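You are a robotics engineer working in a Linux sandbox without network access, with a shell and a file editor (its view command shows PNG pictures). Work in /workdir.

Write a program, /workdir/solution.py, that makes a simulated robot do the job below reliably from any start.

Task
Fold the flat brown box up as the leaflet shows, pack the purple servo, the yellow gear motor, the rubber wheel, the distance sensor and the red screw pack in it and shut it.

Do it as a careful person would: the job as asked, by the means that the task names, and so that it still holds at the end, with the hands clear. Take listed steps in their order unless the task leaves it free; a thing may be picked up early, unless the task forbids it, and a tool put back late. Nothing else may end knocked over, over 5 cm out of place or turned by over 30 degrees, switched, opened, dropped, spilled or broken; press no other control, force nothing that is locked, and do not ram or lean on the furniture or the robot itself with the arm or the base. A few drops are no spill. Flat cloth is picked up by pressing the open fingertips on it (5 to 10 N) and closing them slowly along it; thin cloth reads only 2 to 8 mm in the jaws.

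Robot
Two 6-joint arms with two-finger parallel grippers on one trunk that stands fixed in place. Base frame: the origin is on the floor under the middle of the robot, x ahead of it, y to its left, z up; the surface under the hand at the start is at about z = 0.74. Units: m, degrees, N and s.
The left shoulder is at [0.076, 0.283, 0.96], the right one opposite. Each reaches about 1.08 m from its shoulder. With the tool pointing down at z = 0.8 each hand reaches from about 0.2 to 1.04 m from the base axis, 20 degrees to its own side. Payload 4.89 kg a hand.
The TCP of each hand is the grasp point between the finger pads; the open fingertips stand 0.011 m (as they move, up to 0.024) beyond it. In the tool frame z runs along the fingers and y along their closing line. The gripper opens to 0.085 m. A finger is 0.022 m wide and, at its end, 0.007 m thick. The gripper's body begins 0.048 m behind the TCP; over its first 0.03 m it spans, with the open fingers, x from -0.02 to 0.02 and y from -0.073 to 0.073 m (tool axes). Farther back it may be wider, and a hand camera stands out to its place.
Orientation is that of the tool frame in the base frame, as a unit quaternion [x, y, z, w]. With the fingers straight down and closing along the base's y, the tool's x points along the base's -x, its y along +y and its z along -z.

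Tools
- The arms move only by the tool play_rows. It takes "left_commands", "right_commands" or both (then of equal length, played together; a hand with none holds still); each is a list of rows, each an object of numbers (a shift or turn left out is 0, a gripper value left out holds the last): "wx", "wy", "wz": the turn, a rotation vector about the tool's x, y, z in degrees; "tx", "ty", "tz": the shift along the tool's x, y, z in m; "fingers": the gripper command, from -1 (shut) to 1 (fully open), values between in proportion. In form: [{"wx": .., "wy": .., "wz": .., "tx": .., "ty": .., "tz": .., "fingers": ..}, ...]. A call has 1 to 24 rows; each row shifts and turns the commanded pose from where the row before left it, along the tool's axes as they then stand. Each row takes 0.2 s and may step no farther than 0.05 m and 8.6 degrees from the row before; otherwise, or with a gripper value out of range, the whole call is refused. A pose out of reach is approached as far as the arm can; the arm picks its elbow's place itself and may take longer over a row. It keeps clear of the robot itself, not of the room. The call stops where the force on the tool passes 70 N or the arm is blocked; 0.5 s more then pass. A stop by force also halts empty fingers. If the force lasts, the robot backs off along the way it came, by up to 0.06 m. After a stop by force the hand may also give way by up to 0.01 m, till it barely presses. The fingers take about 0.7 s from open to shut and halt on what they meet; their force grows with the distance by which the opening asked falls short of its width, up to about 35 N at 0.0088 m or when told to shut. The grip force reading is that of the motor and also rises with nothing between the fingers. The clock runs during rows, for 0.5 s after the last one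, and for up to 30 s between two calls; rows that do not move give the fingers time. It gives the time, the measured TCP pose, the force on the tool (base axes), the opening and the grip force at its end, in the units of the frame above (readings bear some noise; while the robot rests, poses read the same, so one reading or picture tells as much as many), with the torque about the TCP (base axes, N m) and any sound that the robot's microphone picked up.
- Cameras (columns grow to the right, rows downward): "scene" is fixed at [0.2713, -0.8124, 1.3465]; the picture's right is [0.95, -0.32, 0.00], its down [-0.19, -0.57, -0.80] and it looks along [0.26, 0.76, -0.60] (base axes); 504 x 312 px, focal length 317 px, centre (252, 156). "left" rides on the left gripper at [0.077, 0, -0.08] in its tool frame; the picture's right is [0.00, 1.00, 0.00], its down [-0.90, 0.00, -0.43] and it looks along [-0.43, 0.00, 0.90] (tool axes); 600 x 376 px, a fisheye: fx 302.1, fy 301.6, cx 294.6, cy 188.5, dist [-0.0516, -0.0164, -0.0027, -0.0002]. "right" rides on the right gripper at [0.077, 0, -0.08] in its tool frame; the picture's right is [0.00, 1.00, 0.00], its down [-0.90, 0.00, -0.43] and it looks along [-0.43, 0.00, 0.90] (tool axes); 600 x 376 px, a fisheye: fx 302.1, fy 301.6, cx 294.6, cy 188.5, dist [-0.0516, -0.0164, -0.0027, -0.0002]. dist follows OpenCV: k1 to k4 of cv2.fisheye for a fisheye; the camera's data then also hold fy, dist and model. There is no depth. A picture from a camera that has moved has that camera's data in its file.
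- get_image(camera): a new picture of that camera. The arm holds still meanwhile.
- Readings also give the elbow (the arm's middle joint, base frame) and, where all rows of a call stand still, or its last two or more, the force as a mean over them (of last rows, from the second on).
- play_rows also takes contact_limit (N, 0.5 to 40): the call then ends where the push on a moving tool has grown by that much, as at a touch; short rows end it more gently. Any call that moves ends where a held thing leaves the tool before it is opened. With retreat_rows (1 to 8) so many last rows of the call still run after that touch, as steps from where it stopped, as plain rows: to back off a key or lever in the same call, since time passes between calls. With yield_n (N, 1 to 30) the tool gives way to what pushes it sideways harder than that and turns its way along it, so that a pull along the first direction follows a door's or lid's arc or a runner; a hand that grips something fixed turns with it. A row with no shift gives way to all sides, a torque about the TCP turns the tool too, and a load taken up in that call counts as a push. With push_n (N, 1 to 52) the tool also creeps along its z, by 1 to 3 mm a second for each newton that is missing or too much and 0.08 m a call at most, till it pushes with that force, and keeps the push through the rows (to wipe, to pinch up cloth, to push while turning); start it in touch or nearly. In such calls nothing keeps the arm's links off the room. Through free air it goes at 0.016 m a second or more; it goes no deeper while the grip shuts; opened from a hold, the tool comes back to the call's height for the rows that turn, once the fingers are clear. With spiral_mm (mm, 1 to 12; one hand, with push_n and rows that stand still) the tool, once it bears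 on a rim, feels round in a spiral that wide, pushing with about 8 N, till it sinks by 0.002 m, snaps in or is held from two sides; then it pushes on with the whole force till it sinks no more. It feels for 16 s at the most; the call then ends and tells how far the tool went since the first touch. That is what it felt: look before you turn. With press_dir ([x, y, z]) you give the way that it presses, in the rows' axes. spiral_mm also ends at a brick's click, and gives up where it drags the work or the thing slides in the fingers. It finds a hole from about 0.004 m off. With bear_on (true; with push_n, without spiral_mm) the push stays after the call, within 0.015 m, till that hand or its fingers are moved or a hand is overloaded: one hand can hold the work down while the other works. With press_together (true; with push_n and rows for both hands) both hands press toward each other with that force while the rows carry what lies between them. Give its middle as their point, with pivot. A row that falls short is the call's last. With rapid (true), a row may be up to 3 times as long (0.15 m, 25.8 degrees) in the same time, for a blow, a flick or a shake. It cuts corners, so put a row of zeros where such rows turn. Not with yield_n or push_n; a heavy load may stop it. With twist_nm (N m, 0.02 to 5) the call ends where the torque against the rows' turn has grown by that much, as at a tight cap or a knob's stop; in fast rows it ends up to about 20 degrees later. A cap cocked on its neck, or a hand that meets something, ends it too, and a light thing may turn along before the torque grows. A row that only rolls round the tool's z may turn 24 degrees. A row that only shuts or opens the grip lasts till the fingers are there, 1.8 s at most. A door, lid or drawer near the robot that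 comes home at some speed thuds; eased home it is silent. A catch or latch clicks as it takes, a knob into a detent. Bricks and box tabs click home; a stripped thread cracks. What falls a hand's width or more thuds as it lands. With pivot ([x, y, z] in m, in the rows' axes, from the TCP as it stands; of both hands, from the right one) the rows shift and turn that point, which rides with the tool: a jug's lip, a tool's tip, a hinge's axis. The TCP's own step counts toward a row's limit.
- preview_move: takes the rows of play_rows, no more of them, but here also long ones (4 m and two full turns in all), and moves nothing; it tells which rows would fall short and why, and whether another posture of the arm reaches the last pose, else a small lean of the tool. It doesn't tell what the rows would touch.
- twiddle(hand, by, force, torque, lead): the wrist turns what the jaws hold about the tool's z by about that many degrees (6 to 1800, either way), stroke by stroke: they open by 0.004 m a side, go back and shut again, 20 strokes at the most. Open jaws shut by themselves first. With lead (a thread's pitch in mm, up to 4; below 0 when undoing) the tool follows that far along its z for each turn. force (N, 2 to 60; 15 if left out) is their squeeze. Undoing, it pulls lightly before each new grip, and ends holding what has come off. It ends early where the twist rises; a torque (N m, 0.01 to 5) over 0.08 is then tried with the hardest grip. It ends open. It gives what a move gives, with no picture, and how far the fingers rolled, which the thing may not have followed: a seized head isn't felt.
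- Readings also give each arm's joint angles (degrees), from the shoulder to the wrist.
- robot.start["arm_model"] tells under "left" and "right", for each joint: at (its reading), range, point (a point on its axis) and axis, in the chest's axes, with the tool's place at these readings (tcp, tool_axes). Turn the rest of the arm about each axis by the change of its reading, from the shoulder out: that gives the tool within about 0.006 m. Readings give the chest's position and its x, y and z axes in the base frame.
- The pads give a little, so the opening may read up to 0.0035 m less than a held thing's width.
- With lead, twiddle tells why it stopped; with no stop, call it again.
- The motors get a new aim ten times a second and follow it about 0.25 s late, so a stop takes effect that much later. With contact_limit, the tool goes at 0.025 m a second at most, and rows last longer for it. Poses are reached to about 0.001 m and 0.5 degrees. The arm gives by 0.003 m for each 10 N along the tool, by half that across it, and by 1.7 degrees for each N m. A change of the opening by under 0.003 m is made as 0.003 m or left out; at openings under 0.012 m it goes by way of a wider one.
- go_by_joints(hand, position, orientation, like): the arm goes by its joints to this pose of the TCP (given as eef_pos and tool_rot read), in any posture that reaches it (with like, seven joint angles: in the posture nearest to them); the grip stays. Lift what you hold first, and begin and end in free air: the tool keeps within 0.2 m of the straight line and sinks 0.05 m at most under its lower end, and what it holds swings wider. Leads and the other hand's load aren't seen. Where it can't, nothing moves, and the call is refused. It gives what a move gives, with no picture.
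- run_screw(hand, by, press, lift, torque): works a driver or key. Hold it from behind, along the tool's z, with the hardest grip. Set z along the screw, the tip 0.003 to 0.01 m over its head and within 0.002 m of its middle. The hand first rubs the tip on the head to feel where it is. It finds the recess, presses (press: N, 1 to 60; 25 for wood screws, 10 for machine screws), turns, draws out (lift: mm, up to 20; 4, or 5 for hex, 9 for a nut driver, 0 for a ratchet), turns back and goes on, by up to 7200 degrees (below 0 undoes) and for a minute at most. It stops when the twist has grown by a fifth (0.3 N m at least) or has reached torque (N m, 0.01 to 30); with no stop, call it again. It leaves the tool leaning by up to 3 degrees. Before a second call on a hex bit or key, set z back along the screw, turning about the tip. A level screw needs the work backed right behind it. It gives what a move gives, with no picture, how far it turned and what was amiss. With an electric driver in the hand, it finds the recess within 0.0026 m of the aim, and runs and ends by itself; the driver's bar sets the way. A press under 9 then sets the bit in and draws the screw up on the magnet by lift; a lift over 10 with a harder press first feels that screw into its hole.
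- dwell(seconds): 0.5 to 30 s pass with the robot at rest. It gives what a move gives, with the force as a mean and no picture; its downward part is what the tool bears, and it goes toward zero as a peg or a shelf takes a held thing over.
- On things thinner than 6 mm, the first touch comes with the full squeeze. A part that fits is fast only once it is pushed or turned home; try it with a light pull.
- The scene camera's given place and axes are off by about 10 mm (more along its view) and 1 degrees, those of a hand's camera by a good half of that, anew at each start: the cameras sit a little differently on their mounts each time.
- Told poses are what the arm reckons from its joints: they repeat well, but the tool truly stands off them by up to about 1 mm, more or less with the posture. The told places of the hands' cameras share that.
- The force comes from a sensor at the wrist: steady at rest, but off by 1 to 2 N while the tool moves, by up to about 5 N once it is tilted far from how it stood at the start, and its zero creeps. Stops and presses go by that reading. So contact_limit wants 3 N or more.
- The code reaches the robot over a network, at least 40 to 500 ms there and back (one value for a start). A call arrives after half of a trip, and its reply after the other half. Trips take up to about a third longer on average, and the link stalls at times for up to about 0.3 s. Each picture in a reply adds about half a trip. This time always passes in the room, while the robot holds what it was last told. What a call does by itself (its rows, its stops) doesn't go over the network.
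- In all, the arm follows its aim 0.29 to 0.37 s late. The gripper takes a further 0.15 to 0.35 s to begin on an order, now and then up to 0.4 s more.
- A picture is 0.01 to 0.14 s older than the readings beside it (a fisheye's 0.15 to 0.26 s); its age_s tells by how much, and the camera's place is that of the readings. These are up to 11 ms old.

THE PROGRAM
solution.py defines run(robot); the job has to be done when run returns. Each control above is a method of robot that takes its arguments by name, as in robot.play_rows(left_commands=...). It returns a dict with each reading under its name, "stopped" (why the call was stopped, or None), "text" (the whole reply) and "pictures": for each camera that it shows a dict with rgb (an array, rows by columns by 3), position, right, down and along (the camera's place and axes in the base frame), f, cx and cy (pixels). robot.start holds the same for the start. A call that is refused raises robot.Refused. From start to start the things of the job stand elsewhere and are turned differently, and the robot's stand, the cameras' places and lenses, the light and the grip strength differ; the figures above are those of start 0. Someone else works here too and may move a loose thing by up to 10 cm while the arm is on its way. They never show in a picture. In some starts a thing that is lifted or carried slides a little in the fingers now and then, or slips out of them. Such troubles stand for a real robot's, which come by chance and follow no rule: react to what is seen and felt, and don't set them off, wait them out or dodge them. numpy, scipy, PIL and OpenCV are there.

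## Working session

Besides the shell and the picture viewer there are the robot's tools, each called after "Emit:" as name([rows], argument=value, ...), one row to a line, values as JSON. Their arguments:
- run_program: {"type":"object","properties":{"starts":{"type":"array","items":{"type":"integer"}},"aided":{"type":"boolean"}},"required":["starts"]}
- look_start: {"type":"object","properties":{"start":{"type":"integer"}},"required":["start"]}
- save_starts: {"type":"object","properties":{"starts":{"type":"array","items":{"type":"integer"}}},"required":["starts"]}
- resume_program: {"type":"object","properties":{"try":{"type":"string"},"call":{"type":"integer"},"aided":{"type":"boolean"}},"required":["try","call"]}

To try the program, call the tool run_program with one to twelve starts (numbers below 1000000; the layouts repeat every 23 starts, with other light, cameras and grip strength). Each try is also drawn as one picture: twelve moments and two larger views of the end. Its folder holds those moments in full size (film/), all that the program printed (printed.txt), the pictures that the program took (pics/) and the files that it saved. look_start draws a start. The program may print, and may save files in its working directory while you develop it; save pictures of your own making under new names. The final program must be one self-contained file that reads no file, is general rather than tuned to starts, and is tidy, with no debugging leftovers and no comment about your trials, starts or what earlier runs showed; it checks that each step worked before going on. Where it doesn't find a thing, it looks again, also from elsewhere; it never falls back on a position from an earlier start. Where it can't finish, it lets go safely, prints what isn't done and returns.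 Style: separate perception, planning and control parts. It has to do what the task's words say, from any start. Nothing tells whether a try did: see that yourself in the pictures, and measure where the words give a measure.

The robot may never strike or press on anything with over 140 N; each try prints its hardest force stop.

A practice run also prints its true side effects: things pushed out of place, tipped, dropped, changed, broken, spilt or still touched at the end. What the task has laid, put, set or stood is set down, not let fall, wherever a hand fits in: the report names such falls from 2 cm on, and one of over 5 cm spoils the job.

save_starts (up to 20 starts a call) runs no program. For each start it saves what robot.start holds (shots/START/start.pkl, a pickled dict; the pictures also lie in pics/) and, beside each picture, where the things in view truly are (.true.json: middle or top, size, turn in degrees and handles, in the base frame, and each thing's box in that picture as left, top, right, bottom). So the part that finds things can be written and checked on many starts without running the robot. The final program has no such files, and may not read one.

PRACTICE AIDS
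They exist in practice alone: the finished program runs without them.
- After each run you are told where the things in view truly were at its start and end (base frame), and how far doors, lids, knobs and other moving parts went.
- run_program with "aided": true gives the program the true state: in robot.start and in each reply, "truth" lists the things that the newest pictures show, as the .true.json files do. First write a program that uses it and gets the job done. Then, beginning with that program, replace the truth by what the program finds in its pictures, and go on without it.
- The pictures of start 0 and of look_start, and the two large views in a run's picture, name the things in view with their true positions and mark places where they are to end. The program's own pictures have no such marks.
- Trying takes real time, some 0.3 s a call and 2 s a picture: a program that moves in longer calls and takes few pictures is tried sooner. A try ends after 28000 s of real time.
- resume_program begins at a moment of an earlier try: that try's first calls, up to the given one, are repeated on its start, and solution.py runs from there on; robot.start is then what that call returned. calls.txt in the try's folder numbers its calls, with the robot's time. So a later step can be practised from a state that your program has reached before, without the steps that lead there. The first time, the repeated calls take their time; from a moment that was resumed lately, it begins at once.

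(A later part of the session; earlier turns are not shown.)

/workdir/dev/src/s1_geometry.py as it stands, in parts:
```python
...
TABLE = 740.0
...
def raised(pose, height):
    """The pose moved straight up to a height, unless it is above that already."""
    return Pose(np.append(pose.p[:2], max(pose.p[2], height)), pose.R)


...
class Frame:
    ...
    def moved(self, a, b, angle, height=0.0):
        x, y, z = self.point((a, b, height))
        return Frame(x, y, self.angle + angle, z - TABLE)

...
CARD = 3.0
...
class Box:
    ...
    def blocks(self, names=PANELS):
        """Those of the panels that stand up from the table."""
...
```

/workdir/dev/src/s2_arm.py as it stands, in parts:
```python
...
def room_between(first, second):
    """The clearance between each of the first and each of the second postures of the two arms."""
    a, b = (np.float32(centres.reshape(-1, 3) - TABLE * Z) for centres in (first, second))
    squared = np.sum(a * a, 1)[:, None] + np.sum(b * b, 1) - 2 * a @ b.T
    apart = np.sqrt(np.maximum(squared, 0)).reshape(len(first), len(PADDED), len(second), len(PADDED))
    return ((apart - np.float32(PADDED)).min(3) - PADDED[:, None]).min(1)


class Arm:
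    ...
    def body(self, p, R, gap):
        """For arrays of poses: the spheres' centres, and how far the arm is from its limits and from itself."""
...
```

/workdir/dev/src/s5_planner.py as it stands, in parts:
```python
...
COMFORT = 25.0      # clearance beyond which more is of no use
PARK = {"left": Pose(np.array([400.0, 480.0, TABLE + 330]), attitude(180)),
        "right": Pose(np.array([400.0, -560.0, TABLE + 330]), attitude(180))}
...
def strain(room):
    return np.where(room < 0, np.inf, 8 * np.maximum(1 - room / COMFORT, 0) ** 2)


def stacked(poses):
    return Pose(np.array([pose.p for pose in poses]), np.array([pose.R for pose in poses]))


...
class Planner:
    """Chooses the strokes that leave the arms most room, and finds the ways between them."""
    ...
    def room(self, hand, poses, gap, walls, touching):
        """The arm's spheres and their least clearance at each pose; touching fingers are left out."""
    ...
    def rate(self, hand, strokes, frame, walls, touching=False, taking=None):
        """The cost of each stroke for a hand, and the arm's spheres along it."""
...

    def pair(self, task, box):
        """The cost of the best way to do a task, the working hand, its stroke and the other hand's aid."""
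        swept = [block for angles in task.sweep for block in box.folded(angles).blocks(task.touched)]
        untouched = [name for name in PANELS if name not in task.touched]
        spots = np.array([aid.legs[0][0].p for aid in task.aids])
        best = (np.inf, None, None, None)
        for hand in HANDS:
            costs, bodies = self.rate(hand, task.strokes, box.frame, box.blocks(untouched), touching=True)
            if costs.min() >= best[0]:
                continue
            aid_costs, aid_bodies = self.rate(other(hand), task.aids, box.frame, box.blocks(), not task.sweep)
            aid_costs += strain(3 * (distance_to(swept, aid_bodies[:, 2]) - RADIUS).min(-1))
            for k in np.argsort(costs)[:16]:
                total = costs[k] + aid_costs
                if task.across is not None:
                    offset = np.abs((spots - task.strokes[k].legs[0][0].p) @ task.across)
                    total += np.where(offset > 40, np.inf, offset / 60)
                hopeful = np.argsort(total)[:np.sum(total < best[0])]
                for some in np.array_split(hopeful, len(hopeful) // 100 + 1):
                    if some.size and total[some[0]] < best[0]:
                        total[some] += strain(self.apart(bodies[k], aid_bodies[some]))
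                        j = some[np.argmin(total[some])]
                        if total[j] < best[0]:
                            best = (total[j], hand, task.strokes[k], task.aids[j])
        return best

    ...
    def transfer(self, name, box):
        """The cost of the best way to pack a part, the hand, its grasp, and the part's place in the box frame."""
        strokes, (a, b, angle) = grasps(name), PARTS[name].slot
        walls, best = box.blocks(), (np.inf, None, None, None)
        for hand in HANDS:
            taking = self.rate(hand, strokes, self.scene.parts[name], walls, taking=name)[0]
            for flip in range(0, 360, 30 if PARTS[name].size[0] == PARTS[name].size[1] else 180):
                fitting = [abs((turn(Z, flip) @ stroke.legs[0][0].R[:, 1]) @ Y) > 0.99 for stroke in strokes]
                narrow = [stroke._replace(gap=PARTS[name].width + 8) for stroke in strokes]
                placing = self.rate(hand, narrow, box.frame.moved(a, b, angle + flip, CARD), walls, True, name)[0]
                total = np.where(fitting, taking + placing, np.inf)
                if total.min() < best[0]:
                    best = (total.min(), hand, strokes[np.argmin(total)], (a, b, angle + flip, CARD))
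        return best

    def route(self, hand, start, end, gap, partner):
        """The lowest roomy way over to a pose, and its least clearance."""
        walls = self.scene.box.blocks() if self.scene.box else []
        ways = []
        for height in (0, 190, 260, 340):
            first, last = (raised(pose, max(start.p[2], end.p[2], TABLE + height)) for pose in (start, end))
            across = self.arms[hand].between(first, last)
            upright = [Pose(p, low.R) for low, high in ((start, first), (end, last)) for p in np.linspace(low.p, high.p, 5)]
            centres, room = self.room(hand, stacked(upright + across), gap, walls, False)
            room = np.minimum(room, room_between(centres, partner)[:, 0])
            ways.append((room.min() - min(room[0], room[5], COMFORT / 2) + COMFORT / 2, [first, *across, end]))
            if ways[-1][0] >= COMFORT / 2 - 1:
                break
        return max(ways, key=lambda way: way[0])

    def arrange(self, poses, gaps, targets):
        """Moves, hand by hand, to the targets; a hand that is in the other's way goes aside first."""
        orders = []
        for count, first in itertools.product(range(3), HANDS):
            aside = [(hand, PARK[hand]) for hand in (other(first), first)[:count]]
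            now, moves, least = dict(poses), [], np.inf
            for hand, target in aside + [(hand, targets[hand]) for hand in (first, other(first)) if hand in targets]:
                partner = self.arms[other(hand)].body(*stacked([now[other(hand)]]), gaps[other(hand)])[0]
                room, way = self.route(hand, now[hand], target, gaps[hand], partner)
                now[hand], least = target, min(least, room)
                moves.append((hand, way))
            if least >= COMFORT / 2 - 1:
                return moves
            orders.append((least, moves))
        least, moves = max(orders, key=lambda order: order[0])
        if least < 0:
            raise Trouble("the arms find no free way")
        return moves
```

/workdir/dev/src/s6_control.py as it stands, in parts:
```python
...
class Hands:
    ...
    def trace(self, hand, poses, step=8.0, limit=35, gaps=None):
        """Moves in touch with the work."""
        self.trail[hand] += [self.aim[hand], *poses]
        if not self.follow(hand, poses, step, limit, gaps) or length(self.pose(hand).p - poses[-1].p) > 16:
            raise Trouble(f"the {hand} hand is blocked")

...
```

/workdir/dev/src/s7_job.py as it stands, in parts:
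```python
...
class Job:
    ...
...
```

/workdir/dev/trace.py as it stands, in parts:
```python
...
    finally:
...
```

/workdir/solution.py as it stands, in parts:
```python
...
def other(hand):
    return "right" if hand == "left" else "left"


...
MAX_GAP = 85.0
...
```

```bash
        self.eyes.watch_box({name: usual for name, (_, usual) in task.outcome.items()})
        return all(self.scene.box.angles[name] >= least for name, (least, _) in task.outcome.items())

    def push(self, hand, legs, _task):
        self.hands.trace(hand, [pose for leg in legs for pose in leg])

    def crease(self, hand, legs, task):
        entry, arc, fold, back = legs
        self.hands.trace(hand, entry, limit=8)
        if all(self.scene.box.angles[name] < 20 for name in task.outcome):
            self.hands.scrape(hand)
            inward = unit((arc[-1].p - arc[0].p) * (X + Y))
            if not self.hands.lever(hand, arc, inward, LEVER_FORCE):
                self.hands.trail[hand] = []
                raise Trouble("the edge slipped off the fingertip")
        else:
            self.hands.trace(hand, arc[1:])
        self.hands.trace(hand, fold + back)

    def lock(self, hand, legs, _task):
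        self.hands.trace(hand, legs[1], 6.0, 40, [gap for _, _, gap, _ in STRADDLE])
        across = self.hands.set_gap(hand, 0)
        self.hands.set_gap(hand, 30)
        if not 6 < across < LOCKED_WALL:
            raise Trouble("the inner wall did not go home")
        self.scene.box = self.scene.box.folded({name: 90.0 for name in PANELS if name.endswith(
            ("side", "front ear", "front wall", "wall top", "inner wall"))})

    def fold_sides(self):
        def side(name):
            return lambda more: crease_task(name, 53.5, 41, 163 + more, (68, 80), (0, 25, -25, 55, -55))

        for name in sorted(("far side", "near side"), key=lambda n: self.planner.pair(side(n)(0), self.scene.box)[0]):
            self.fold(side(name), self.crease)

    def fold_ears(self):
        for name in ("far front ear", "near front ear", "far back ear", "near back ear"):
            self.fold(lambda more: ear_task(name, 150 + more), self.push)

    def fold_front(self):
        self.fold(lambda _: curl_task(), self.crease)
        self.fold(lambda more: crease_task("front wall", 55, 41, 92 + more, (35, 48), clear=42), self.crease)
        self.fold(lambda _: lock_task(), self.lock)

    def fold_back(self):
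        for name in ("far wing", "near wing"):
            self.fold(lambda more: crease_task(name, 43.5, 33, 176 + more, (84, 91), (0, 20, 40)), self.crease)
        self.fold(lambda more: crease_task("flap", 45.3, 34, 102 + more, (40, 51)), self.crease)
        self.fold(lambda _: lid_task(), self.push)
        self.fold(lambda _: back_wall_task(), self.push)

    # Packing

    def pick(self, name):
        """Takes a part; tells the hand, the grasp and where in the box the part is to go."""
        for _ in range(TRIES):
            if name not in self.scene.parts:
                raise Trouble(f"the {name} is not to be seen")
            frame = self.scene.parts[name]
            _, hand, grasp, slot = self.planner.transfer(name, self.scene.box)
            if hand is None:
                raise Trouble(f"no hand has room to take the {name}")
            self.go({**PARK, hand: raised(frame.pose(grasp.legs[0][0]), TABLE + HOVER)})
            self.hands.set_gap(hand, grasp.gap)
            self.eyes.watch_part(name, hand)
            if name in self.scene.parts and frame.apart(self.scene.parts[name], 30) < 15:
                self.hands.descend(hand, self.scene.parts[name].pose(grasp.legs[0][0]))
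                if self.hands.set_gap(hand, 0) < 8:
                    raise Trouble(f"the {name} is not in the jaws")
                del self.scene.parts[name]
                return hand, grasp, slot
        raise Trouble(f"the {name} does not stay in place")

    def place(self, name, hand, grasp, slot):
        width = self.hands.gap(hand)
        self.hands.rise(hand, CARRY)
        frame = self.scene.box.frame.moved(*slot)
        target = frame.pose(grasp.legs[0][0])
        self.go({hand: raised(target, TABLE + CARRY)}, 25.0)
        if self.hands.gap(hand) < width / 2:
            raise Trouble(f"the {name} slipped out")
        self.hands.trail[hand] = [self.hands.aim[hand], target]
        if self.hands.follow(hand, [raised(target, target.p[2] + 5)], 4.0, 6):
            self.hands.shift(hand, -6.5 * Z, 1.2, 5)
        self.hands.set_gap(hand, self.hands.gap(hand) + 9)
        self.scene.parts[name] = frame
        self.hands.rise(hand)
        self.eyes.watch_part(name, hand)

    def pack(self, name):
        def step(_):
            if not self.scene.is_packed(name):
                self.place(name, *self.pick(name))
            return self.scene.is_packed(name)

        self.persist(step)

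    # Shutting

    def shut(self):
        def step(_):
            task = shut_task()
            hand, stroke, aid = self.plan(task)
            for mover, legs in ((other(hand), self.legs(aid)), (hand, self.legs(stroke))):
                self.hands.descend(mover, legs[0][0])
                self.hands.trace(mover, legs[1], limit=25)
            self.hands.trace(other(hand), self.legs(aid)[2])
            self.eyes.watch_box({"back wall": 90, "lid": 59})
            (_, over, enter, seat), (_, _, _, tuck, leave) = self.legs(stroke), self.legs(aid)
            self.hands.trace(hand, over[-1:])
            self.hands.trace(other(hand), tuck, 5.0, 25)
            self.hands.trace(hand, enter, 3.0, 25)
            self.hands.trace(other(hand), leave)
            self.hands.trace(hand, seat, 3.0, 25)
            self.hands.shift(hand, 15 * Z, 4.0)
            for mover in HANDS:
                self.hands.rise(mover)
            self.scene.box = self.scene.box.folded({"flap": 90.0})
            return self.check(task)

        self.persist(step)

    def run(self):
        steps = [("find the things", self.survey), ("fold the sides", self.fold_sides),
                 ("fold the ears", self.fold_ears), ("lock the front wall", self.fold_front),
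                 ("fold the wings, the flap and the back wall", self.fold_back),
                 *((f"pack the {name}", functools.partial(self.pack, name)) for name in PARTS),
                 ("shut the lid", self.shut)]
        for done, (_, step) in enumerate(steps):
            try:
                step()
            except Trouble as trouble:
                print(f"Not done, as {trouble}: " + "; ".join(label for label, _ in steps[done:]))
                break
        else:
            print("The box is folded, packed and shut.")
        try:
            self.let_go()
            self.go(PARK)
        except Trouble as trouble:
            print(f"The hands are not parked, as {trouble}.")


def run(robot):
    Job(robot).run()
E
python3 - <<'E'
p='s1_geometry.py'; s=open(p).read()
s=s.replace('''    def blocks(self, names=PANELS):
        """Those of the panels that stand up from the table."""''','''    def blocks(self, names=PANELS, above=8.0):
        """Those of the panels that reach above some height."""''').replace("> TABLE + 8:","> TABLE + above:")
s=s.replace('''        self.parts = {}
''','''        self.parts = {}
        self.on_table = None
''')
s=s.replace('''if name != without]
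''','''if name != without]

    def is_packed(self, name):
        return name in self.parts and np.abs(self.box.frame.local(self.parts[name].origin)[:2]).max() < 62
''')
open(p,'w').write(s)
p='s4_strokes.py'; s=open(p).read()
s=s.replace('''def grasps(name):''','''def drags(wall, angle, shift):
    """Ways to pinch a standing wall and take the box along by a shift (a, b, turn)."""
    panel = PANELS[wall]
    out = heading(panel.out)
    pinch = Pose(np.array([*panel.hinge, 28.0]) + (28 / math.tan(math.radians(angle)) - 3 * (wall == "front wall")) * out,
                 attitude(panel.out + 90, 90 - angle, panel.out))
    strokes = variants([[pinch]], Y, heading(panel.out + 90), (0,), gap=40.0)
    steps = [(s * np.array([*shift[:2], 0]), turn(Z, s * shift[2])) for s in np.linspace(0, 1, 7)[1:]]
    return [Stroke(cost, [[entry], [Pose(by + R @ entry.p, R @ entry.R) for by, R in steps]], gap)
            for cost, ((entry,),), gap in strokes]


def overviews():
    """Sets of high poses from which the hand cameras see the table; the later ones are for a second look."""
    def high(x, y, camera):
        return Pose(np.array([x, y, TABLE + 330.0]), attitude(camera))

    return [[{"left": high(420, 200, 180), "right": high(420, -400, 180)},
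             {"left": high(560, 120, 170), "right": high(560, -260, 190)}],
            [{"left": high(700, 250, 150), "right": high(720, -250, 180)},
             {"left": high(450, 300, 90), "right": high(620, -450, 230)}],
            [{"left": high(480, 100, 0), "right": high(480, -450, 290)}]]


def grasps(name):''')
open(p,'w').write(s)
p='s5_planner.py'; s=open(p).read()
s=s.replace('''    def transfer(self''','''    def fits(self, box, now):
        """Whether the box would lie on the table, no nearer to the other things than is safe or than now."""
        def nearness(candidate):
            outline = np.concatenate([candidate.points(name, rim(name)) for name in PANELS])
            return np.array([min(distance_to(self.scene.part_blocks(), outline).min(), 30),
                             min(distance_to([self.scene.leaflet], outline).min(), 20)])

        feet = [(a, b, 0) for a in (-70, 70) for b in (80, -80)] + [(a, -270, 0) for a in (-50, 50)]
        return self.scene.on_table(box.frame.point(feet)).all() and (nearness(box) >= nearness(now) - 1).all()

    def relocation(self, task, cost):
        """The hand, stroke and shift that drag the box to where the task is roomy, if that is worth it."""
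        box, best = self.scene.box, None
        walls = [name for name in ("front wall", "far side", "near side") if box.angles[name] > 65][:1]
        for size, shift in SHIFTS if walls else []:
            if size + EASY >= cost:
                break
            stages = [Box(box.frame.moved(*(s * np.array(shift))), box.angles) for s in (1, 0.7, 0.35)]
            if all(self.fits(stage, box) for stage in stages):
                there = size + max(self.pair(task, stages[0])[0], EASY)
                strokes = drags(walls[0], box.angles[walls[0]], shift)
                for hand in HANDS if there < cost else []:
                    costs = there + self.rate(hand, strokes, box.frame, [])[0]
                    if costs.min() < cost:
                        cost, best = costs.min(), (hand, strokes[np.argmin(costs)], shift)
        return best

    def close_views(self):
        """For each hand, low poses round the blank that turn its camera different ways."""
        views = []
        for hand, camera in itertools.product(HANDS, (90, 180, 270)):
            strokes = [Stroke(abs(b - middle) / 50 + abs(a) / 30 + abs(turned) / 15,
                              [[Pose(np.array([a, b, 170.0]), attitude(camera + turned))]], 0.0)
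                       for middle in [-80 - 90 * sin(camera)] for a in (-40, 0, 40, 80)
                       for b in range(-250, 101, 50) for turned in (0, 30, -30)]
            costs = self.rate(hand, strokes, self.scene.box.frame, [])[0]
            if costs.min() < np.inf:
                views.append({**PARK, hand: self.scene.box.frame.pose(strokes[np.argmin(costs)].legs[0][0])})
        return views

    def transfer(self''')
s=s.replace('''

def strain(''','''EASY = 2.5          # the cost of a task that is not worth improving on
# Shifts of the box (a, b, turn), by what they cost.
SHIFTS = sorted((2 + math.hypot(a, b) / 50 + abs(angle) / 10, (a, b, angle)) for a, b, angle in itertools.product(
    (-50, -25, 0, 25, 50, 80), (-40, 0, 40, 80, 120, 160), (-30, -20, -10, 0, 10, 20)))


def strain(''',1).replace("attitude(180))}\n\nEASY","attitude(180))}\nEASY").replace("attitude(180))}EASY","attitude(180))}\nEASY")
open(p,'w').write(s)
p='s1_geometry.py'; s=open(p).read()
s=s.replace('''class Box:''','''@functools.cache
def rim(name):
    """Points along a panel's outline, in the middle of the card."""
    corners = np.insert(np.array(PANELS[name].outline, float), 2, CARD / 2, axis=1)
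    return np.concatenate([np.linspace(a, b, math.ceil(length(b - a) / 12), endpoint=False)
                           for a, b in zip(corners, np.roll(corners, -1, axis=0))])


class Box:''')
s=s.replace('''            corners = np.insert(np.array(PANELS[name].outline, float), 2, CARD / 2, axis=1)
            if self.points(name, corners)[:, 2].max() > TABLE + above:
                low, high = corners.min(0), corners.max(0)''','''            if self.points(name, rim(name))[:, 2].max() > TABLE + 8:
                low, high = rim(name).min(0), rim(name).max(0)''').replace('''    def blocks(self, names=PANELS, above=8.0):
        """Those of the panels that reach above some height."""''','''    def blocks(self, names=PANELS):
        """Those of the panels that stand up from the table."""''')
open(p,'w').write(s)
E
sed -n 1,15p s5_planner.py
cd ..
cat > stub.py <<'E'
# dev: truth-fed eyes
def short(n):
    n = n[15:].replace('left', 'far').replace('right', 'near').replace('lid wing', 'wing').replace('lid flap', 'flap')
    return n
def leaflet_block(F):
    return Block(F.point([0, -96.5 + 67.4, 132.5]), F.R @ turn(X, 63), np.array([210, 148.5, 2.]))
def truth_frame(T):
    P, Q = [], []
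    for n, t in T.items():
        if n == 'flat brown box': P.append((0, 0)); Q.append(t['centre'][:2])
        if short(n) in ('far side', 'near side', 'front wall', 'back wall'): P.append(PANELS[short(n)].hinge); Q.append(t['pivot'][:2])
    if 'flat brown box' not in T: return None
    yaw = T['flat brown box']['yaw']; P = np.array(P, float); Q = np.array(Q) * 1000
    f = lambda x: np.r_[(P @ turn(Z, x[2])[:2, :2].T + x[:2] - Q).ravel(), wrap(x[2] + 180 - yaw)]
    x = least_squares(f, [*Q[0], yaw - 180]).x
    return Frame(x[0], x[1], wrap(x[2]))
def truth_angles(T): return {short(n): t['now'] for n, t in T.items() if n.startswith('flat') and 'now' in t}
def truth_part(t): return Frame(t['centre'][0] * 1000, t['centre'][1] * 1000, t['yaw'], t['foot_top_z'][0] * 1000 - TABLE)
class TruthEyes:
    def __init__(s, robot, arms, scene): s.robot = robot; s.scene = scene; s.T = {}
    def views(s, cams):
        for c in cams:
            r = s.robot.get_image(camera=c); s.T.update({t['name']: t for t in r['truth']})
        return []
    def find_box(s, v=None):
        s.scene.box = Box(truth_frame(s.T), {**(s.scene.box.angles if s.scene.box else dict.fromkeys(PANELS, 0.)), **truth_angles(s.T)}); return True
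    find_blank = find_box
    def find_leaflet(s, v):
        t = s.T.get('box leaflet')
        if t: s.scene.leaflet = leaflet_block(truth_part(t))
        return bool(t)
    def calibrate(s, v): pass
    def find_table(s, v):
        from scipy.spatial import Delaunay
        b = s.scene.box; P = [b.points(n, rim(n))[:, :2] for n in PANELS] + [np.array([t['centre'][:2]]) * 1000 for n, t in s.T.items() if n in PARTS or n == 'box leaflet']
        D = Delaunay(np.concatenate(P)); s.scene.on_table = lambda p: D.find_simplex(p[:, :2]) >= 0
    def find_parts(s, v):
        s.scene.parts.update({n: truth_part(s.T[n]) for n in PARTS if n in s.T}); return set(s.scene.parts)
    def watch_box(s, expected=None):
        s.views(('scene', 'left', 'right')); s.find_box()
    def watch_part(s, name, hand):
        s.views((hand,)); s.scene.parts[name] = truth_part(s.T[name])
E
cat > trace.py <<'E'
# dev: recording and logging
import pickle, time, traceback
np.set_printoptions(suppress=True, linewidth=200, precision=1)
def f0(v): return ','.join(f'{u:.0f}' for u in v)
def f1(v): return ','.join(f'{u:.1f}' for u in v)
def ab(n): return ''.join(w[0] for w in n.split())
class Recorder:
    def __init__(s, robot): s.r = robot; s.start = robot.start; s.Refused = robot.Refused; s.n = 0; s.log = []; s.label = ''; s.T = {}; s.t = 0; s.job = None
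    def play_rows(s, **kw):
        s.n += 1; r = s.r.play_rows(**kw); s.t = r['t']
        h = 'left' if 'left_commands' in kw else 'right'; b = s.job.scene.box
        F = b.frame if b else Frame(0, 0, 0); x = [l[:90] for l in r['text'].split('\n') if not l.startswith(('t:', 'left', 'right', 'chest', 'stops so', 'truth'))]
        line = f"  {s.n} {h[0]} {len(kw[h + '_commands'])}r{'P' if 'push_n' in kw else ''} {f1(F.local(tip_pose(r, h).p))} F {f0(np.array(r[h + '_force']) @ F.R)} g{r[h + '_finger_gap'] * 1000:.1f} {' '.join(x)}"
        s.lines.append(line)
        if r['stopped']: print(line[:200])
        return r
    def get_image(s, camera):
        s.n += 1; r = s.r.get_image(camera=camera); s.T.update({t['name']: t for t in r.get('truth', [])})
        s.log.append(dict(n=s.n, camera=camera, label=s.label, reply={**r, 'pictures': {c: {k: v for k, v in p.items() if k != 'rgb'} for c, p in r['pictures'].items()}}))
        return r
    def note(s, text, loud=True):
        s.lines.append(text)
        if loud: print(text)
def wrap_method(cls, name, after):
    old = getattr(cls, name)
    def new(self, *a, **k):
        r = old(self, *a, **k); after(self, r, *a, **k); return r
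    setattr(cls, name, new)
def instrument(R):
    def plan(job, r, task):
        R.label = ab(list(task.outcome)[-1]); h, st, aid = r; e = aid.legs[0][0]
        R.note(f" plan {R.label} {h[0]} at {f0(st.legs[0][0].p)} z{f1(st.legs[0][0].R[:, 2])} aid {f0(e.p[:2])} z{f1(e.R[:, 2])}", False)
    wrap_method(Job, 'plan', plan)
    def check(job, ok, task):
        b = job.scene.box; A = truth_angles(R.T); F = truth_frame(R.T)
        e = f" e{f1([*F.local(b.frame.origin)[:2], wrap(b.frame.angle - F.angle)])}" if F and Eyes is not TruthEyes else ''
        R.note(f"#{R.n} {R.t:.0f}s {'' if ok else 'BAD '}" + ' '.join(f"{ab(n)}={b.angles[n]:.0f}" + (f"/{A[n]:.0f}" if n in A and e else '') for n in task.outcome) + e + ('' if e else f" @{f0(b.frame.origin[:2])},{b.frame.angle:.1f}"))
    wrap_method(Job, 'check', check)
    wrap_method(Job, 'drag', lambda job, r, hand, st, shift: R.note(f"#{R.n} drag {hand} {shift}"))
    def place(job, r, name, hand, grasp, slot):
        F = truth_frame(R.T) or job.scene.box.frame; t = R.T.get(name)
        R.note(f"#{R.n} {R.t:.0f}s {name.split()[-1]} {hand[0]} " + (f"off {f0(F.local(np.array(t['centre']) * 1000)[:2] - slot[:2])} z{t['foot_top_z'][0] * 1000 - TABLE:.0f} yaw {wrap(t['yaw'] - F.angle - slot[2]):.0f} tilt {t['tilt']}" if t else ''))
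    wrap_method(Job, 'place', place)
    old = Trouble.__init__
    Trouble.__init__ = lambda s, *a: (old(s, *a), R.note(f"#{R.n} TROUBLE {a[0]}"))[0]
def traced(robot, main):
    R = Recorder(robot); R.lines = []; instrument(R); R.job = job = Job(R); t0 = time.time()
    try: main(job, R)
    except Exception: print(traceback.format_exc()[-900:])
    finally:
        print(f'calls {R.n} sim {R.t:.0f}s real {time.time() - t0:.0f}s cpu {time.process_time():.0f}s')
        open('log.txt', 'w').write('\n'.join(R.lines)); pickle.dump(R.log, open('rec.pkl', 'wb'))
E
cat > mock.py <<'E'
import sys, json, pickle, os
for f in ('s1_geometry','s2_arm','s4_strokes','s5_planner','s6_control','s7_job'): exec(open(f'src/{f}.py').read())
exec(open('stub.py').read()); exec(open('model0.py').read())
def truth(k):
    T={}
    for c in ('scene','left','right'):
        for t in json.load(open(f'../shots/{k}/pics/000_{c}.true.json'))['things']: T[t['name']]=t
    return T
GUESS={2:(380,-150,-78),4:(340,-150,-78),18:(330,-230,-120),22:(330,-330,-110)}
class MockRobot:
    class Refused(Exception): pass
    def __init__(s,k):
        s.start=pickle.load(open(f'../shots/{k}/start.pkl','rb')); s.r=dict(s.start); s.k=k; s.worst={}; s.job=None; s.n=0; s.t=0; s.grip=None
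    def play_rows(s,**kw):
        h='left' if 'left_commands' in kw else 'right'; rows=kw[h+'_commands']; assert 1<=len(rows)<=24; s.n+=1
        p=np.array(s.r[h+'_eef_pos']); R=Rotation.from_quat(s.r[h+'_tool_rot']).as_matrix(); poses=[]; s.r=dict(s.r); F=np.zeros(3); s.t+=0.8
        if 'push_n' in kw:
            d=R@kw['press_dir']; p=p+d*(0.006+(0 if kw.get('bear_on') else 0.001)); F=-d*(kw['push_n'] if kw.get('bear_on') else 5)
        for row in rows:
            t=np.array([row.get(k,0) for k in('tx','ty','tz')]); w=np.array([row.get(k,0) for k in('wx','wy','wz')]); assert length(t)<=0.05 and length(w)<=8.6
            s.t+=max(0.2,length(t)/0.025 if 'contact_limit' in kw else 0)
            p=p+R@t; R=R@cv2.Rodrigues(np.radians(w).astype(float))[0]; poses.append(Pose(p*1000+TIP*R[:,2],R))
            if 'fingers' in row:
                g=(row['fingers']+1)/2*0.085
                if g==0 and poses[-1].p[2]<TABLE+45: g=0.0095
                s.r[h+'_finger_gap']=g
        s.r[h+'_eef_pos']=p; s.r[h+'_tool_rot']=Rotation.from_matrix(R).as_quat(); s.r[h+'_force']=F
        A=s.job.planner.arms; c,e=A[h].body(*stacked(poses),s.r[h+'_finger_gap']*1000); o=A[other(h)].body(*stacked([tip_pose(s.r,other(h))]),0)[0]
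        for n,v in (('ease',e.min()),('arms',room_between(c,o).min()),('leaf',(distance_to([s.leaf],c)-RADIUS).min()),('parts',(distance_to([b for b in s.job.scene.part_blocks(s.job.now)],c)-RADIUS).min())):
            if v<s.worst.get(n,(1e9,))[0]: s.worst[n]=(v,s.job.now)
        return s.r
class Eyes(TruthEyes):
    def views(s,c): return []
    def watch_box(s,expected=None): s.scene.box=s.scene.box.folded(expected or {})
    def watch_part(s,*a): pass
    def find_box(s,v): pass
    def find_parts(s,v): return TruthEyes.find_parts(s,v) if not s.scene.parts else set(PARTS)
    def find_table(s,v):
        f=f'tables/{s.robot.k}.pkl'
        if os.path.exists(f):
            from scipy.spatial import Delaunay
            D=Delaunay(pickle.load(open(f,'rb'))); s.scene.on_table=lambda p:D.find_simplex(p[:,:2])>=0
        else: TruthEyes.find_table(s,v)
def wrapm(name,fn):
    old=getattr(Job,name)
    def new(self,*a): fn(self,*a); return old(self,*a)
    setattr(Job,name,new)
def nm(job,task): job.now=''.join(w[0] for w in list(task.outcome)[-1].split()); job.task=task
wrapm('plan',nm); wrapm('pick',lambda j,n:setattr(j,'now',n)); wrapm('drag',lambda j,h,s,sh:print(f' [{j.now}: drag {h[0]} {sh}]',end=''))
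wrapm('ready',lambda j,s:(lambda c:print(f' [{j.now} {c:.1f}]',end='') if c>5 and len(s)==2 else 0)(j.planner.pair(j.task,j.scene.box)[0]) if '-c' in sys.argv else 0)
_o=Trouble.__init__; Trouble.__init__=lambda s,*a:(_o(s,*a),print(f' !{job.now}:{a[0]}',end=''))[0]
import time
for k in [int(a) for a in sys.argv[1:] if a[0]!='-'] or range(23):
    r=MockRobot(k); job=r.job=Job(r); job.now='survey'; T=job.eyes.T=truth(k); t0=time.time()
    if 'box leaflet' not in T:
        F=truth_frame(T).moved(*GUESS[k]); T['box leaflet']=dict(centre=F.origin/1000,yaw=F.angle,foot_top_z=[0.74])
    r.leaf=leaflet_block(truth_part(T['box leaflet'])); print(k,end=' '); job.run()
    print('    ',*[f'{n} {v:.0f}({w})' for n,(v,w) in r.worst.items()],f'calls {r.n} sim {r.t:.0f}s cpu {time.time()-t0:.0f}s',flush=True)
E
export OMP_NUM_THREADS=1 OPENBLAS_NUM_THREADS=1; (timeout 560 python3 mock.py 0 1 2 3 4 5 6 7 8 9 10 > /tmp/a.txt 2>&1 &  timeout 560 python3 mock.py 11 12 13 14 15 16 17 19 20 21 22 18 > /tmp/b.txt 2>&1; wait); cat /tmp/a.txt /tmp/b.txt | cut -c1-330
```

```text
# ------------------------------------------- planning: choices and free ways

COMFORT = 25.0      # clearance beyond which more is of no use
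PARK = {"left": Pose(np.array([400.0, 480.0, TABLE + 330]), attitude(180)),
        "right": Pose(np.array([400.0, -560.0, TABLE + 330]), attitude(180))}
EASY = 2.5          # the cost of a task that is not worth improving on
# Shifts of the box (a, b, turn), by what they cost.
SHIFTS = sorted((2 + math.hypot(a, b) / 50 + abs(angle) / 10, (a, b, angle)) for a, b, angle in itertools.product(
    (-50, -25, 0, 25, 50, 80), (-40, 0, 40, 80, 120, 160), (-30, -20, -10, 0, 10, 20)))


def strain(room):
    return np.where(room < 0, np.inf, 8 * np.maximum(1 - room / COMFORT, 0) ** 2)


0  [nw: drag l (0, 40, 0)]The box is folded, packed and shut.
     ease 28(nw) arms -33(fs) leaf 37(distance sensor) parts 9(distance sensor) calls 311 sim 833s cpu 26s
1  !survey:the arms find no free way !survey:the arms find no free way !red screw pack:the arms find no free way !red screw pack:the arms find no free way !red screw pack:the arms find no free way !red screw pack:the arms find no free way !red screw pack:the arms find no free wayNot done, as the arms find no free way: pack the r
     ease 2(fs) arms -105(ns) leaf 39(fw) parts 8(wt) calls 293 sim 807s cpu 14s
2  !survey:the arms find no free way !survey:the arms find no free way [l: drag l (0, 40, -10)] !l:the arms find no free way !l:the arms find no free way !l:the arms find no free way [l: drag l (0, 40, -10)] !l:the arms find no free way !l:the arms find no free way !l:the arms find no free way [l: drag l (0, 40, -10)] !l:the arm
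 !l:the arms find no free wayThe hands are not parked, as the arms find no free way.
     ease 21(f) arms -23(fbe) leaf 25(fw) parts 19(fw) calls 193 sim 503s cpu 18s
3  [nw: drag l (50, 40, 0)]The box is folded, packed and shut.
     ease -20(fs) arms -101(ns) leaf 61(fs) parts 9(distance sensor) calls 322 sim 898s cpu 31s
4  !survey:the arms find no free way !survey:the arms find no free way !survey:the arms find no free wayThe box is folded, packed and shut.
     ease 20(nw) arms 17(nw) leaf 25(distance sensor) parts 9(distance sensor) calls 300 sim 817s cpu 9s
5 The box is folded, packed and shut.
     ease 26(fw) arms -78(fw) leaf 73(rubber wheel) parts 9(distance sensor) calls 301 sim 815s cpu 11s
6 The box is folded, packed and shut.
     ease 15(l) arms -98(ns) leaf 59(red screw pack) parts 9(distance sensor) calls 315 sim 885s cpu 14s
7  !survey:the arms find no free way !survey:the arms find no free way [nw: drag l (0, 40, 0)]The box is folded, packed and shut.
     ease 18(ns) arms -33(ns) leaf 39(fs) parts 9(distance sensor) calls 310 sim 834s cpu 20s
8  [nw: drag l (50, 40, 0)]The box is folded, packed and shut.
     ease 19(f) arms -9(fs) leaf 34(fs) parts 9(distance sensor) calls 311 sim 826s cpu 38s
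9  [fw: drag l (-25, 0, 0)] [nw: drag l (0, 40, 0)]The box is folded, packed and shut.
     ease 23(survey) arms -56(nw) leaf 26(fs) parts 9(distance sensor) calls 317 sim 840s cpu 26s
10  [nw: drag l (50, 40, 0)]The box is folded, packed and shut.
     ease 19(nw) arms -92(fs) leaf 27(fs) parts 9(distance sensor) calls 307 sim 818s cpu 37s
11  [nw: drag l (0, 0, 10)]The box is folded, packed and shut.
     ease 21(survey) arms -58(fw) leaf 33(fs) parts 9(distance sensor) calls 316 sim 852s cpu 33s
12  [nw: drag l (25, 40, 0)]The box is folded, packed and shut.
     ease 16(fs) arms -39(fs) leaf 22(yellow gear motor) parts 9(distance sensor) calls 324 sim 885s cpu 26s
13 The box is folded, packed and shut.
     ease 32(distance sensor) arms -56(ffe) leaf 30(fs) parts 9(distance sensor) calls 309 sim 851s cpu 11s
14 The box is folded, packed and shut.
     ease 21(survey) arms -71(nw) leaf 26(fw) parts 6(wt) calls 299 sim 809s cpu 12s
15  [nw: drag l (0, 0, 10)]The box is folded, packed and shut.
     ease 18(survey) arms -79(fw) leaf 34(fs) parts 9(distance sensor) calls 314 sim 850s cpu 27s
16 The box is folded, packed and shut.
     ease 25(nw) arms -96(ns) leaf 81(yellow gear motor) parts 9(distance sensor) calls 300 sim 809s cpu 12s
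17  [nw: drag l (50, 80, 0)]The box is folded, packed and shut.
     ease 23(fw) arms -33(ns) leaf 23(nw) parts 9(distance sensor) calls 311 sim 845s cpu 48s
19  [fs: drag l (-25, -40, 0)] [nw: drag l (25, 120, 0)]The box is folded, packed and shut.
     ease 7(nbe) arms -78(f) leaf 23(fs) parts 9(distance sensor) calls 333 sim 925s cpu 52s
20  [nw: drag l (25, 40, 0)]The box is folded, packed and shut.
     ease 28(nw) arms -78(fs) leaf 31(fs) parts 9(distance sensor) calls 314 sim 840s cpu 33s
21  !survey:the arms find no free way !survey:the arms find no free way [fw: drag l (-25, 0, 0)]The box is folded, packed and shut.
     ease 24(nw) arms -33(ns) leaf 23(fw) parts 9(distance sensor) calls 308 sim 830s cpu 14s
22  !survey:the arms find no free way !survey:the arms find no free wayThe box is folded, packed and shut.
     ease 21(ns) arms -57(nw) leaf 63(fw) parts 9(distance sensor) calls 300 sim 809s cpu 12s
18  !survey:the arms find no free way !survey:the arms find no free way [f: drag l (0, 40, 0)] !f:the arms find no free way !f:the arms find no free way !f:the arms find no free way !f:the arms find no free way !f:the arms find no free wayNot done, as the arms find no free way: fold the wings, the flap and the back wall; pack th
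     ease 6(survey) arms -46(nbe) leaf 49(nw) parts 29(fw) calls 205 sim 522s cpu 12s
```

```bash
cd /workdir/dev; python3 - <<'E'
p='src/s5_planner.py'; s=open(p).read()
s=s.replace('''            ways.append((room.min() - min(room[0], room[5], COMFORT / 2) + COMFORT / 2, [first, *across, end]))
            if ways[-1][0] >= COMFORT / 2 - 1:
                break
''','''            ways.append((round(room.min() - min(room[0] - 3, 0)), [first, *across, end]))
            if ways[-1][0] >= COMFORT / 2:
                break
''').replace('if least >= COMFORT / 2 - 1:','if least >= COMFORT / 2:')
open(p,'w').write(s)
p='mock.py'; s=open(p).read()
s=s.replace("import time\n","""import time
if '-v' in sys.argv:
    _r=Planner.route
    def route(self,hand,start,end,gap,partner):
        r=_r(self,hand,start,end,gap,partner)
        if r[0]<0:
            walls=self.scene.box.blocks() if self.scene.box else []
            c,e=self.arms[hand].body(*stacked([start]+r[1]),gap); print(job.now,hand,start.p.round(),end.p.round(),r[0],'ease',e.min().round(),'room',self.room(hand,stacked([start]+r[1]),gap,walls,False)[1].round(),'arm',room_between(c,partner).min().round())
        return r
    Planner.route=route
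""")
open(p,'w').write(s)
E
export OMP_NUM_THREADS=1 OPENBLAS_NUM_THREADS=1; python3 mock.py -v 1 > /tmp/a.txt; grep -E "^(1 )?survey" /tmp/a.txt | head -8 | cut -c1-250; grep "screw" /tmp/a.txt | head -3| cut -c1-250;  python3 mock.py -v 2 | grep -E "^l " | tail -8 | cut -c1-250; tail -2 /tmp/a.txt | cut -c1-200
```

```text
1 survey left [ 560.  120. 1070.] [ 438. -328.  910.] -98 ease -20.0 room [117. 117. 114. 111. 108. 106. 103. 101.  99.  83.  61.  38.  14. -20.
survey right [ 560. -260. 1070.] [ 400. -560. 1070.] -49 ease 97.0 room [107. 107. 104. 102. 101.  99.  98.  98.  97.  98.  99.  99.] arm -70.0
survey left [ 560.  120. 1070.] [ 438. -328.  910.] -20 ease -20.0 room [117. 117. 114. 111. 109. 106. 104. 101.  99.  89.  67.  43.  19. -20.
survey left [ 560.  120. 1070.] [ 438. -328.  910.] -20 ease -20.0 room [117. 117. 114. 111. 109. 106. 104. 101.  99.  89.  67.  43.  19. -20.
survey left [ 400.  480. 1070.] [ 438. -328.  910.] -20 ease -20.0 room [ 96.  96.  96.  96.  97.  97.  97.  98.  98.  98.  99.  99.  99.  99.
survey left [ 400.  480. 1070.] [ 438. -328.  910.] -20 ease -20.0 room [ 96.  96.  96.  96.  97.  97.  97.  98.  98.  98.  99.  99.  99.  99.
survey left [ 400.  480. 1070.] [ 438. -328.  910.] -20 ease -20.0 room [ 96.  96.  96.  96.  97.  97.  97.  98.  98.  98.  99.  99.  99.  99.
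survey right [ 560. -260. 1070.] [ 400. -560. 1070.] -49 ease 97.0 room [107. 107. 104. 102. 101.  99.  98.  98.  97.  98.  99.  99.] arm -70.0
red screw pack left [ 400.  480. 1070.] [ 643. -203.  870.] -20 ease -20.0 room [ 96.  96.  97.  98.  99. 101. 103. 105. 107. 110. 113. 115. 118. 121.
red screw pack left [ 400.  480. 1070.] [ 643. -203.  870.] -20 ease -20.0 room [ 96.  96.  97.  98.  99. 101. 103. 105. 107. 110. 113. 115. 118. 121.
red screw pack left [ 400.  480. 1070.] [ 643. -203.  870.] -20 ease -20.0 room [ 96.  96.  97.  98.  99. 101. 103. 105. 107. 110. 113. 115. 118. 121.
l right [ 934. -337.  870.] [ 400. -560. 1070.] -43 ease -43.0 room [ 24. -43. -20.  23.  55.  87. 118. 127. 121. 115. 110. 106. 102. 100.
l left [ 774. -232.  870.] [ 400.  480. 1070.] -25 ease -25.0 room [ 30. -25.   3.  30.  57.  83. 108. 129. 128. 126. 125. 123. 121. 119.
l left [ 774. -232.  870.] [ 400.  480. 1070.] -25 ease -25.0 room [ 30. -25.   3.  30.  57.  83. 108. 129. 128. 126. 125. 123. 121. 119.
l right [ 934. -337.  870.] [ 400. -560. 1070.] -43 ease -43.0 room [ 24. -43. -20.  23.  55.  87. 118. 127. 121. 115. 110. 106. 102. 100.
l right [ 934. -337.  870.] [ 400. -560. 1070.] -43 ease -43.0 room [ 24. -43. -20.  23.  55.  87. 118. 127. 121. 115. 110. 106. 102. 100.
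l left [ 774. -232.  870.] [ 400.  480. 1070.] -25 ease -25.0 room [ 30. -25.   3.  30.  57.  83. 108. 129. 128. 126. 125. 123. 121. 119.
l left [ 774. -232.  870.] [ 400.  480. 1070.] -25 ease -25.0 room [ 30. -25.   3.  30.  57.  83. 108. 129. 128. 126. 125. 123. 121. 119.
l right [ 934. -337.  870.] [ 400. -560. 1070.] -43 ease -43.0 room [ 24. -43. -20.  23.  55.  87. 118. 127. 121. 115. 110. 106. 102. 100.
 !red screw pack:the arms find no free way !red screw pack:the arms find no free wayNot done, as the arms find no free way: pack the red screw pack; shut the lid
     ease 2(fs) arms 11(ns) leaf 39(fw) parts 8(wt) calls 295 sim 816s cpu 17s
```

```bash
cd /workdir/dev; python3 - <<'E'
p='src/s5_planner.py'; s=open(p).read()
s=s.replace("first, last = (raised(pose, max(start.p[2], end.p[2], TABLE + height)) for pose in (start, end))","first, last = raised(start, TABLE + height), raised(end, TABLE + height)")
open(p,'w').write(s)
E
cat > allmock.sh <<'E'
export OMP_NUM_THREADS=1 OPENBLAS_NUM_THREADS=1; (timeout 570 python3 mock.py $1 0 1 3 4 5 6 7 8 9 10 2 > /tmp/a.txt 2>&1 &  timeout 570 python3 mock.py $1 11 12 13 14 15 16 17 19 20 21 22 18 > /tmp/b.txt 2>&1; wait); cat /tmp/a.txt /tmp/b.txt | sed 's/The box is folded, packed and shut./ OK/; s/the arms find no free way/noway/g; s/distance sensor/sen/g' | paste - - | tr -s ' \t' ' ' | cut -c1-260
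E
bash allmock.sh
```

```text
0 [nw: drag l (0, 40, 0)] OK ease 28(nw) arms 14(f) leaf 37(sen) parts 9(sen) calls 309 sim 824s cpu 26s
1 OK ease 18(nw) arms 18(nw) leaf 35(red screw pack) parts 8(wt) calls 311 sim 866s cpu 16s
3 [nw: drag l (50, 40, 0)] OK ease 25(fs) arms 15(nw) leaf 61(fs) parts 9(sen) calls 319 sim 886s cpu 31s
4 OK ease 20(nw) arms 17(nw) leaf 25(sen) parts 9(sen) calls 301 sim 824s cpu 8s
5 OK ease 26(fw) arms 26(nw) leaf 73(rubber wheel) parts 9(sen) calls 303 sim 818s cpu 10s
6 OK ease 15(l) arms 19(fw) leaf 59(red screw pack) parts 9(sen) calls 314 sim 873s cpu 12s
7 [nw: drag l (0, 40, 0)] OK ease 22(l) arms 19(nw) leaf 39(fs) parts 9(sen) calls 310 sim 830s cpu 17s
8 [nw: drag l (50, 40, 0)] OK ease 19(f) arms 20(nw) leaf 34(fs) parts 9(sen) calls 308 sim 817s cpu 34s
9 [fw: drag l (-25, 0, 0)] [nw: drag l (0, 40, 0)] OK ease 35(l) arms 14(nw) leaf 26(fs) parts 9(sen) calls 315 sim 828s cpu 20s
10 [nw: drag l (50, 40, 0)] OK ease 19(nw) arms 19(f) leaf 27(fs) parts 9(sen) calls 308 sim 812s cpu 33s
2 [l: drag l (0, 40, -10)] !sen:no hand has room to take the sen !sen:no hand has room to take the sen !sen:no hand has room to take the sen !sen:no hand has room to take the sen !sen:no hand has room to take the senNot done, as no hand has room to take the se
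11 [nw: drag l (0, 0, 10)] OK ease 23(nw) arms 23(nfe) leaf 33(fs) parts 9(sen) calls 316 sim 840s cpu 33s
12 [nw: drag l (25, 40, 0)] OK ease 17(nbe) arms 16(nw) leaf 22(yellow gear motor) parts 9(sen) calls 319 sim 867s cpu 26s
13 OK ease 45(ffe) arms 21(nw) leaf 30(fs) parts 9(sen) calls 307 sim 840s cpu 13s
14 OK ease 37(nw) arms 19(nw) leaf 26(fw) parts 6(wt) calls 300 sim 803s cpu 11s
15 [nw: drag l (0, 0, 10)] OK ease 19(nw) arms 23(nfe) leaf 34(fs) parts 9(sen) calls 314 sim 840s cpu 28s
16 OK ease 25(nw) arms 18(f) leaf 81(yellow gear motor) parts 9(sen) calls 300 sim 807s cpu 11s
17 [nw: drag l (50, 80, 0)] OK ease 23(fw) arms 18(survey) leaf 23(nw) parts 9(sen) calls 311 sim 837s cpu 41s
19 [fs: drag l (-25, -40, 0)] [nw: drag l (25, 120, 0)] OK ease 7(nbe) arms -30(fs) leaf 23(fs) parts 9(sen) calls 330 sim 909s cpu 43s
20 [nw: drag l (25, 40, 0)] OK ease 28(nw) arms 22(nw) leaf 31(fs) parts 9(sen) calls 313 sim 828s cpu 27s
21 [fw: drag l (-25, 0, 0)] OK ease 24(nw) arms 21(fw) leaf 23(fw) parts 9(sen) calls 310 sim 832s cpu 12s
22 OK ease 21(ns) arms 22(fs) leaf 63(fw) parts 9(sen) calls 302 sim 812s cpu 12s
18 [f: drag l (0, 40, 0)] [l: drag l (25, 80, -20)] [l: drag l (25, 0, -10)] OK ease 20(f) arms 19(fw) leaf 49(nw) parts 1(purple servo) calls 334 sim 872s cpu 14s
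```

```bash
cd /workdir/dev; python3 - <<'E'
p='src/s5_planner.py'; s=open(p).read()
s=s.replace('''    def pair(self, task, box):''','''    def rate_alone(self, hand, *arguments):
        """The cost of each stroke for a hand while the other is parked."""
        costs, bodies = self.rate(hand, *arguments)
        parked = self.arms[other(hand)].body(*stacked([PARK[other(hand)]]), MAX_GAP)[0]
        return costs + strain(room_between(np.concatenate(bodies), parked).reshape(len(costs), -1).min(1))

    def pair(self, task, box):''')
s=s.replace("there + self.rate(hand, strokes, box.frame, [])[0]","there + self.rate_alone(hand, strokes, box.frame, [])")
s=s.replace("costs = self.rate(hand, strokes, self.scene.box.frame, [])[0]","costs = self.rate_alone(hand, strokes, self.scene.box.frame, [])")
s=s.replace("self.rate(hand, strokes, self.scene.parts[name], walls, taking=name)[0]","self.rate_alone(hand, strokes, self.scene.parts[name], walls, False, name)")
s=s.replace("self.rate(hand, narrow, box.frame.moved(a, b, angle + flip, CARD), walls, True, name)[0]","self.rate_alone(hand, narrow, box.frame.moved(a, b, angle + flip, CARD), walls, True, name)")
open(p,'w').write(s)
E
cat > mk2.sh <<'E'
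# usage: mk2.sh main.py   (dev build with recorder)
cd /workdir/dev; touch src/s3_perception.py; cat src/s1*.py src/s2*.py src/s3*.py src/s4*.py src/s5*.py src/s6*.py src/s7*.py model0.py stub.py trace.py $1 > ../solution.py; python3 -m py_compile ../solution.py
E
cat > m_truth.py <<'E'
Eyes = TruthEyes
def run(robot): traced(robot, lambda job, R: job.run())
E
bash mk2.sh m_truth.py; python3 mock.py 19 | cut -c1-200
```

```text
19  [fs: drag r (-25, -40, 0)] [nw: drag l (25, 120, 0)]The box is folded, packed and shut.
     ease 7(nbe) arms 13(f) leaf 23(fs) parts 9(distance sensor) calls 330 sim 907s cpu 50s
```

Emit:
run_program(starts=[0], aided=true)

```text
start 0: the program ran to its end; ended at 656 s after 320 calls; force stops 0; side effects: none; picture: runs/038_start0/film.png
truly, at the start (base frame, m): flat brown box middle [0.423, -0.108, 0.741], turned 172.0 degrees; purple servo middle [0.495, 0.162, 0.75], turned 114.0 degrees; flat brown box inside top [0.423, -0.11, 0.743], turned 172.0 degrees; yellow gear motor middle [0.727, 0.214, 0.749], turned 131.0 degrees; rubber wheel middle [0.597, 0.21, 0.749], turned 67.0 degrees; distance sensor middle [0.707, 0.032, 0.749], turned -121.0 degrees; red screw pack middle [0.629, -0.004, 0.749], turned 67.0 degrees; box leaflet middle [0.817, -0.257, 0.873], turned -87.0 degrees; flat brown box left back ear middle [0.519, -0.235, 0.741], turned to 0.0 degrees (shut 90.0, open 0.0); flat brown box left side middle [0.535, -0.124, 0.741], turned to -0.0 degrees (shut 90.0, open 0.0); flat brown box left lid wing middle [0.494, -0.345, 0.741], turned to 0.0 degrees (shut 90.0, open 0.0); flat brown box left front ear middle [0.551, -0.013, 0.741], turned to -0.0 degrees (shut 90.0, open 0.0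); flat brown box back wall middle [0.407, -0.221, 0.741], turned to -0.0 degrees (shut 90.0, open 0.0); flat brown box lid middle [0.392, -0.327, 0.741], turned to 0.0 degrees (shut 90.0, open 0.0); flat brown box inner wall middle [0.447, 0.063, 0.741], turned to -0.0 degrees (shut 90.0, open 0.0); flat brown box lid flap middle [0.378, -0.43, 0.741], turned to 0.0 degrees (shut 90.0, open 0.0)
truly, at the end (base frame, m): flat brown box middle [0.432, -0.111, 0.741], turned 172.0 degrees; purple servo middle [0.495, 0.162, 0.75], turned 114.0 degrees; flat brown box inside top [0.432, -0.113, 0.743], turned 172.0 degrees; yellow gear motor middle [0.727, 0.214, 0.749], turned 131.0 degrees; rubber wheel middle [0.597, 0.21, 0.749], turned 67.0 degrees; distance sensor middle [0.707, 0.032, 0.749], turned -121.0 degrees; red screw pack middle [0.629, -0.004, 0.749], turned 67.0 degrees; flat brown box lid flap middle [0.386, -0.432, 0.742], turned to 0.0 degrees (shut 90.0, open 0.0); flat brown box lid middle [0.401, -0.33, 0.741], turned to 0.0 degrees (shut 90.0, open 0.0); flat brown box left lid wing middle [0.502, -0.348, 0.742], turned to 0.0 degrees (shut 90.0, open 0.0); flat brown box right lid wing middle [0.299, -0.319, 0.742], turned to 0.0 degrees (shut 90.0, open 0.0)
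truly, parts that move: flat brown box left back ear turns from 90 (shut) to 0 (open) degrees: 0 at the start, -10.3 to 0 on the way, -6.7 at the end; flat brown box left side turns from 90 (shut) to 0 (open) degrees: -0 at the start, -0 to 90.7 on the way, 57.9 at the end; flat brown box left lid wing turns from 90 (shut) to 0 (open) degrees: 0 at the start, 0 to 0 on the way, 0 at the end; flat brown box left front ear turns from 90 (shut) to 0 (open) degrees: -0 at the start, -10.3 to 119.3 on the way, 74.2 at the end; flat brown box back wall turns from 90 (shut) to 0 (open) degrees: -0 at the start, -0 to 0.4 on the way, -0 at the end; flat brown box lid turns from 90 (shut) to 0 (open) degrees: 0 at the start, -0.1 to 0 on the way, 0 at the end; flat brown box inner wall turns from 90 (shut) to 0 (open) degrees: -0 at the start, -0 to -0 on the way, 0 at the end; flat brown box lid flap turns from 90 (shut) to 0 (open) degrees: 0 at the start, 0 to 0 on the way, 0 at the end
#50 TROUBLE the edge slipped off the fingertip
#84 150s fs=75 @423,-108,-8.0
#98 TROUBLE the edge slipped off the fingertip
  127 r 24r -62.8,0.8,25.3 F -3,-1,5 g0.0 stopped in row 14 (right hand): the force on the tool changed by as much as was asked; the
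#127 TROUBLE the right hand is blocked
  156 r 24r -59.4,-0.0,23.2 F -3,1,3 g0.0 stopped in row 20 (right hand): the force on the tool changed by as much as was asked; the
#156 TROUBLE the right hand is blocked
#192 390s ns=87 @429,-110,-7.7
#211 425s ffe=74 @429,-110,-7.5
#229 459s nfe=78 @431,-111,-8.0
  240 r 7r 126.4,-106.3,42.4 F 1,-0,3 g0.0 stopped in row 4 (right hand): the force on the tool changed by as much as was asked; the 
#240 TROUBLE the right hand is blocked
  262 r 7r 126.1,-106.4,42.1 F 0,0,1 g0.0 stopped in row 4 (right hand): the force on the tool changed by as much as was asked; the 
#262 TROUBLE the right hand is blocked
  284 r 7r 125.0,-105.8,42.0 F 0,0,1 g0.0 stopped in row 4 (right hand): the force on the tool changed by as much as was asked; the 
#284 TROUBLE the right hand is blocked
  306 r 7r 126.7,-104.8,41.6 F 0,0,2 g0.0 stopped in row 4 (right hand): the force on the tool changed by as much as was asked; the 
#306 TROUBLE the right hand is blocked
#318 TROUBLE the right hand is blocked
Not done, as the right hand is blocked: fold the ears; lock the front wall; fold the wings, the flap and the back wall; pack the purple servo; pack the yellow gear motor; pack the rubber wheel; pack the distance sensor; pack the red screw pack; shut the lid
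calls 320 sim 656s real 635s cpu 17s
```

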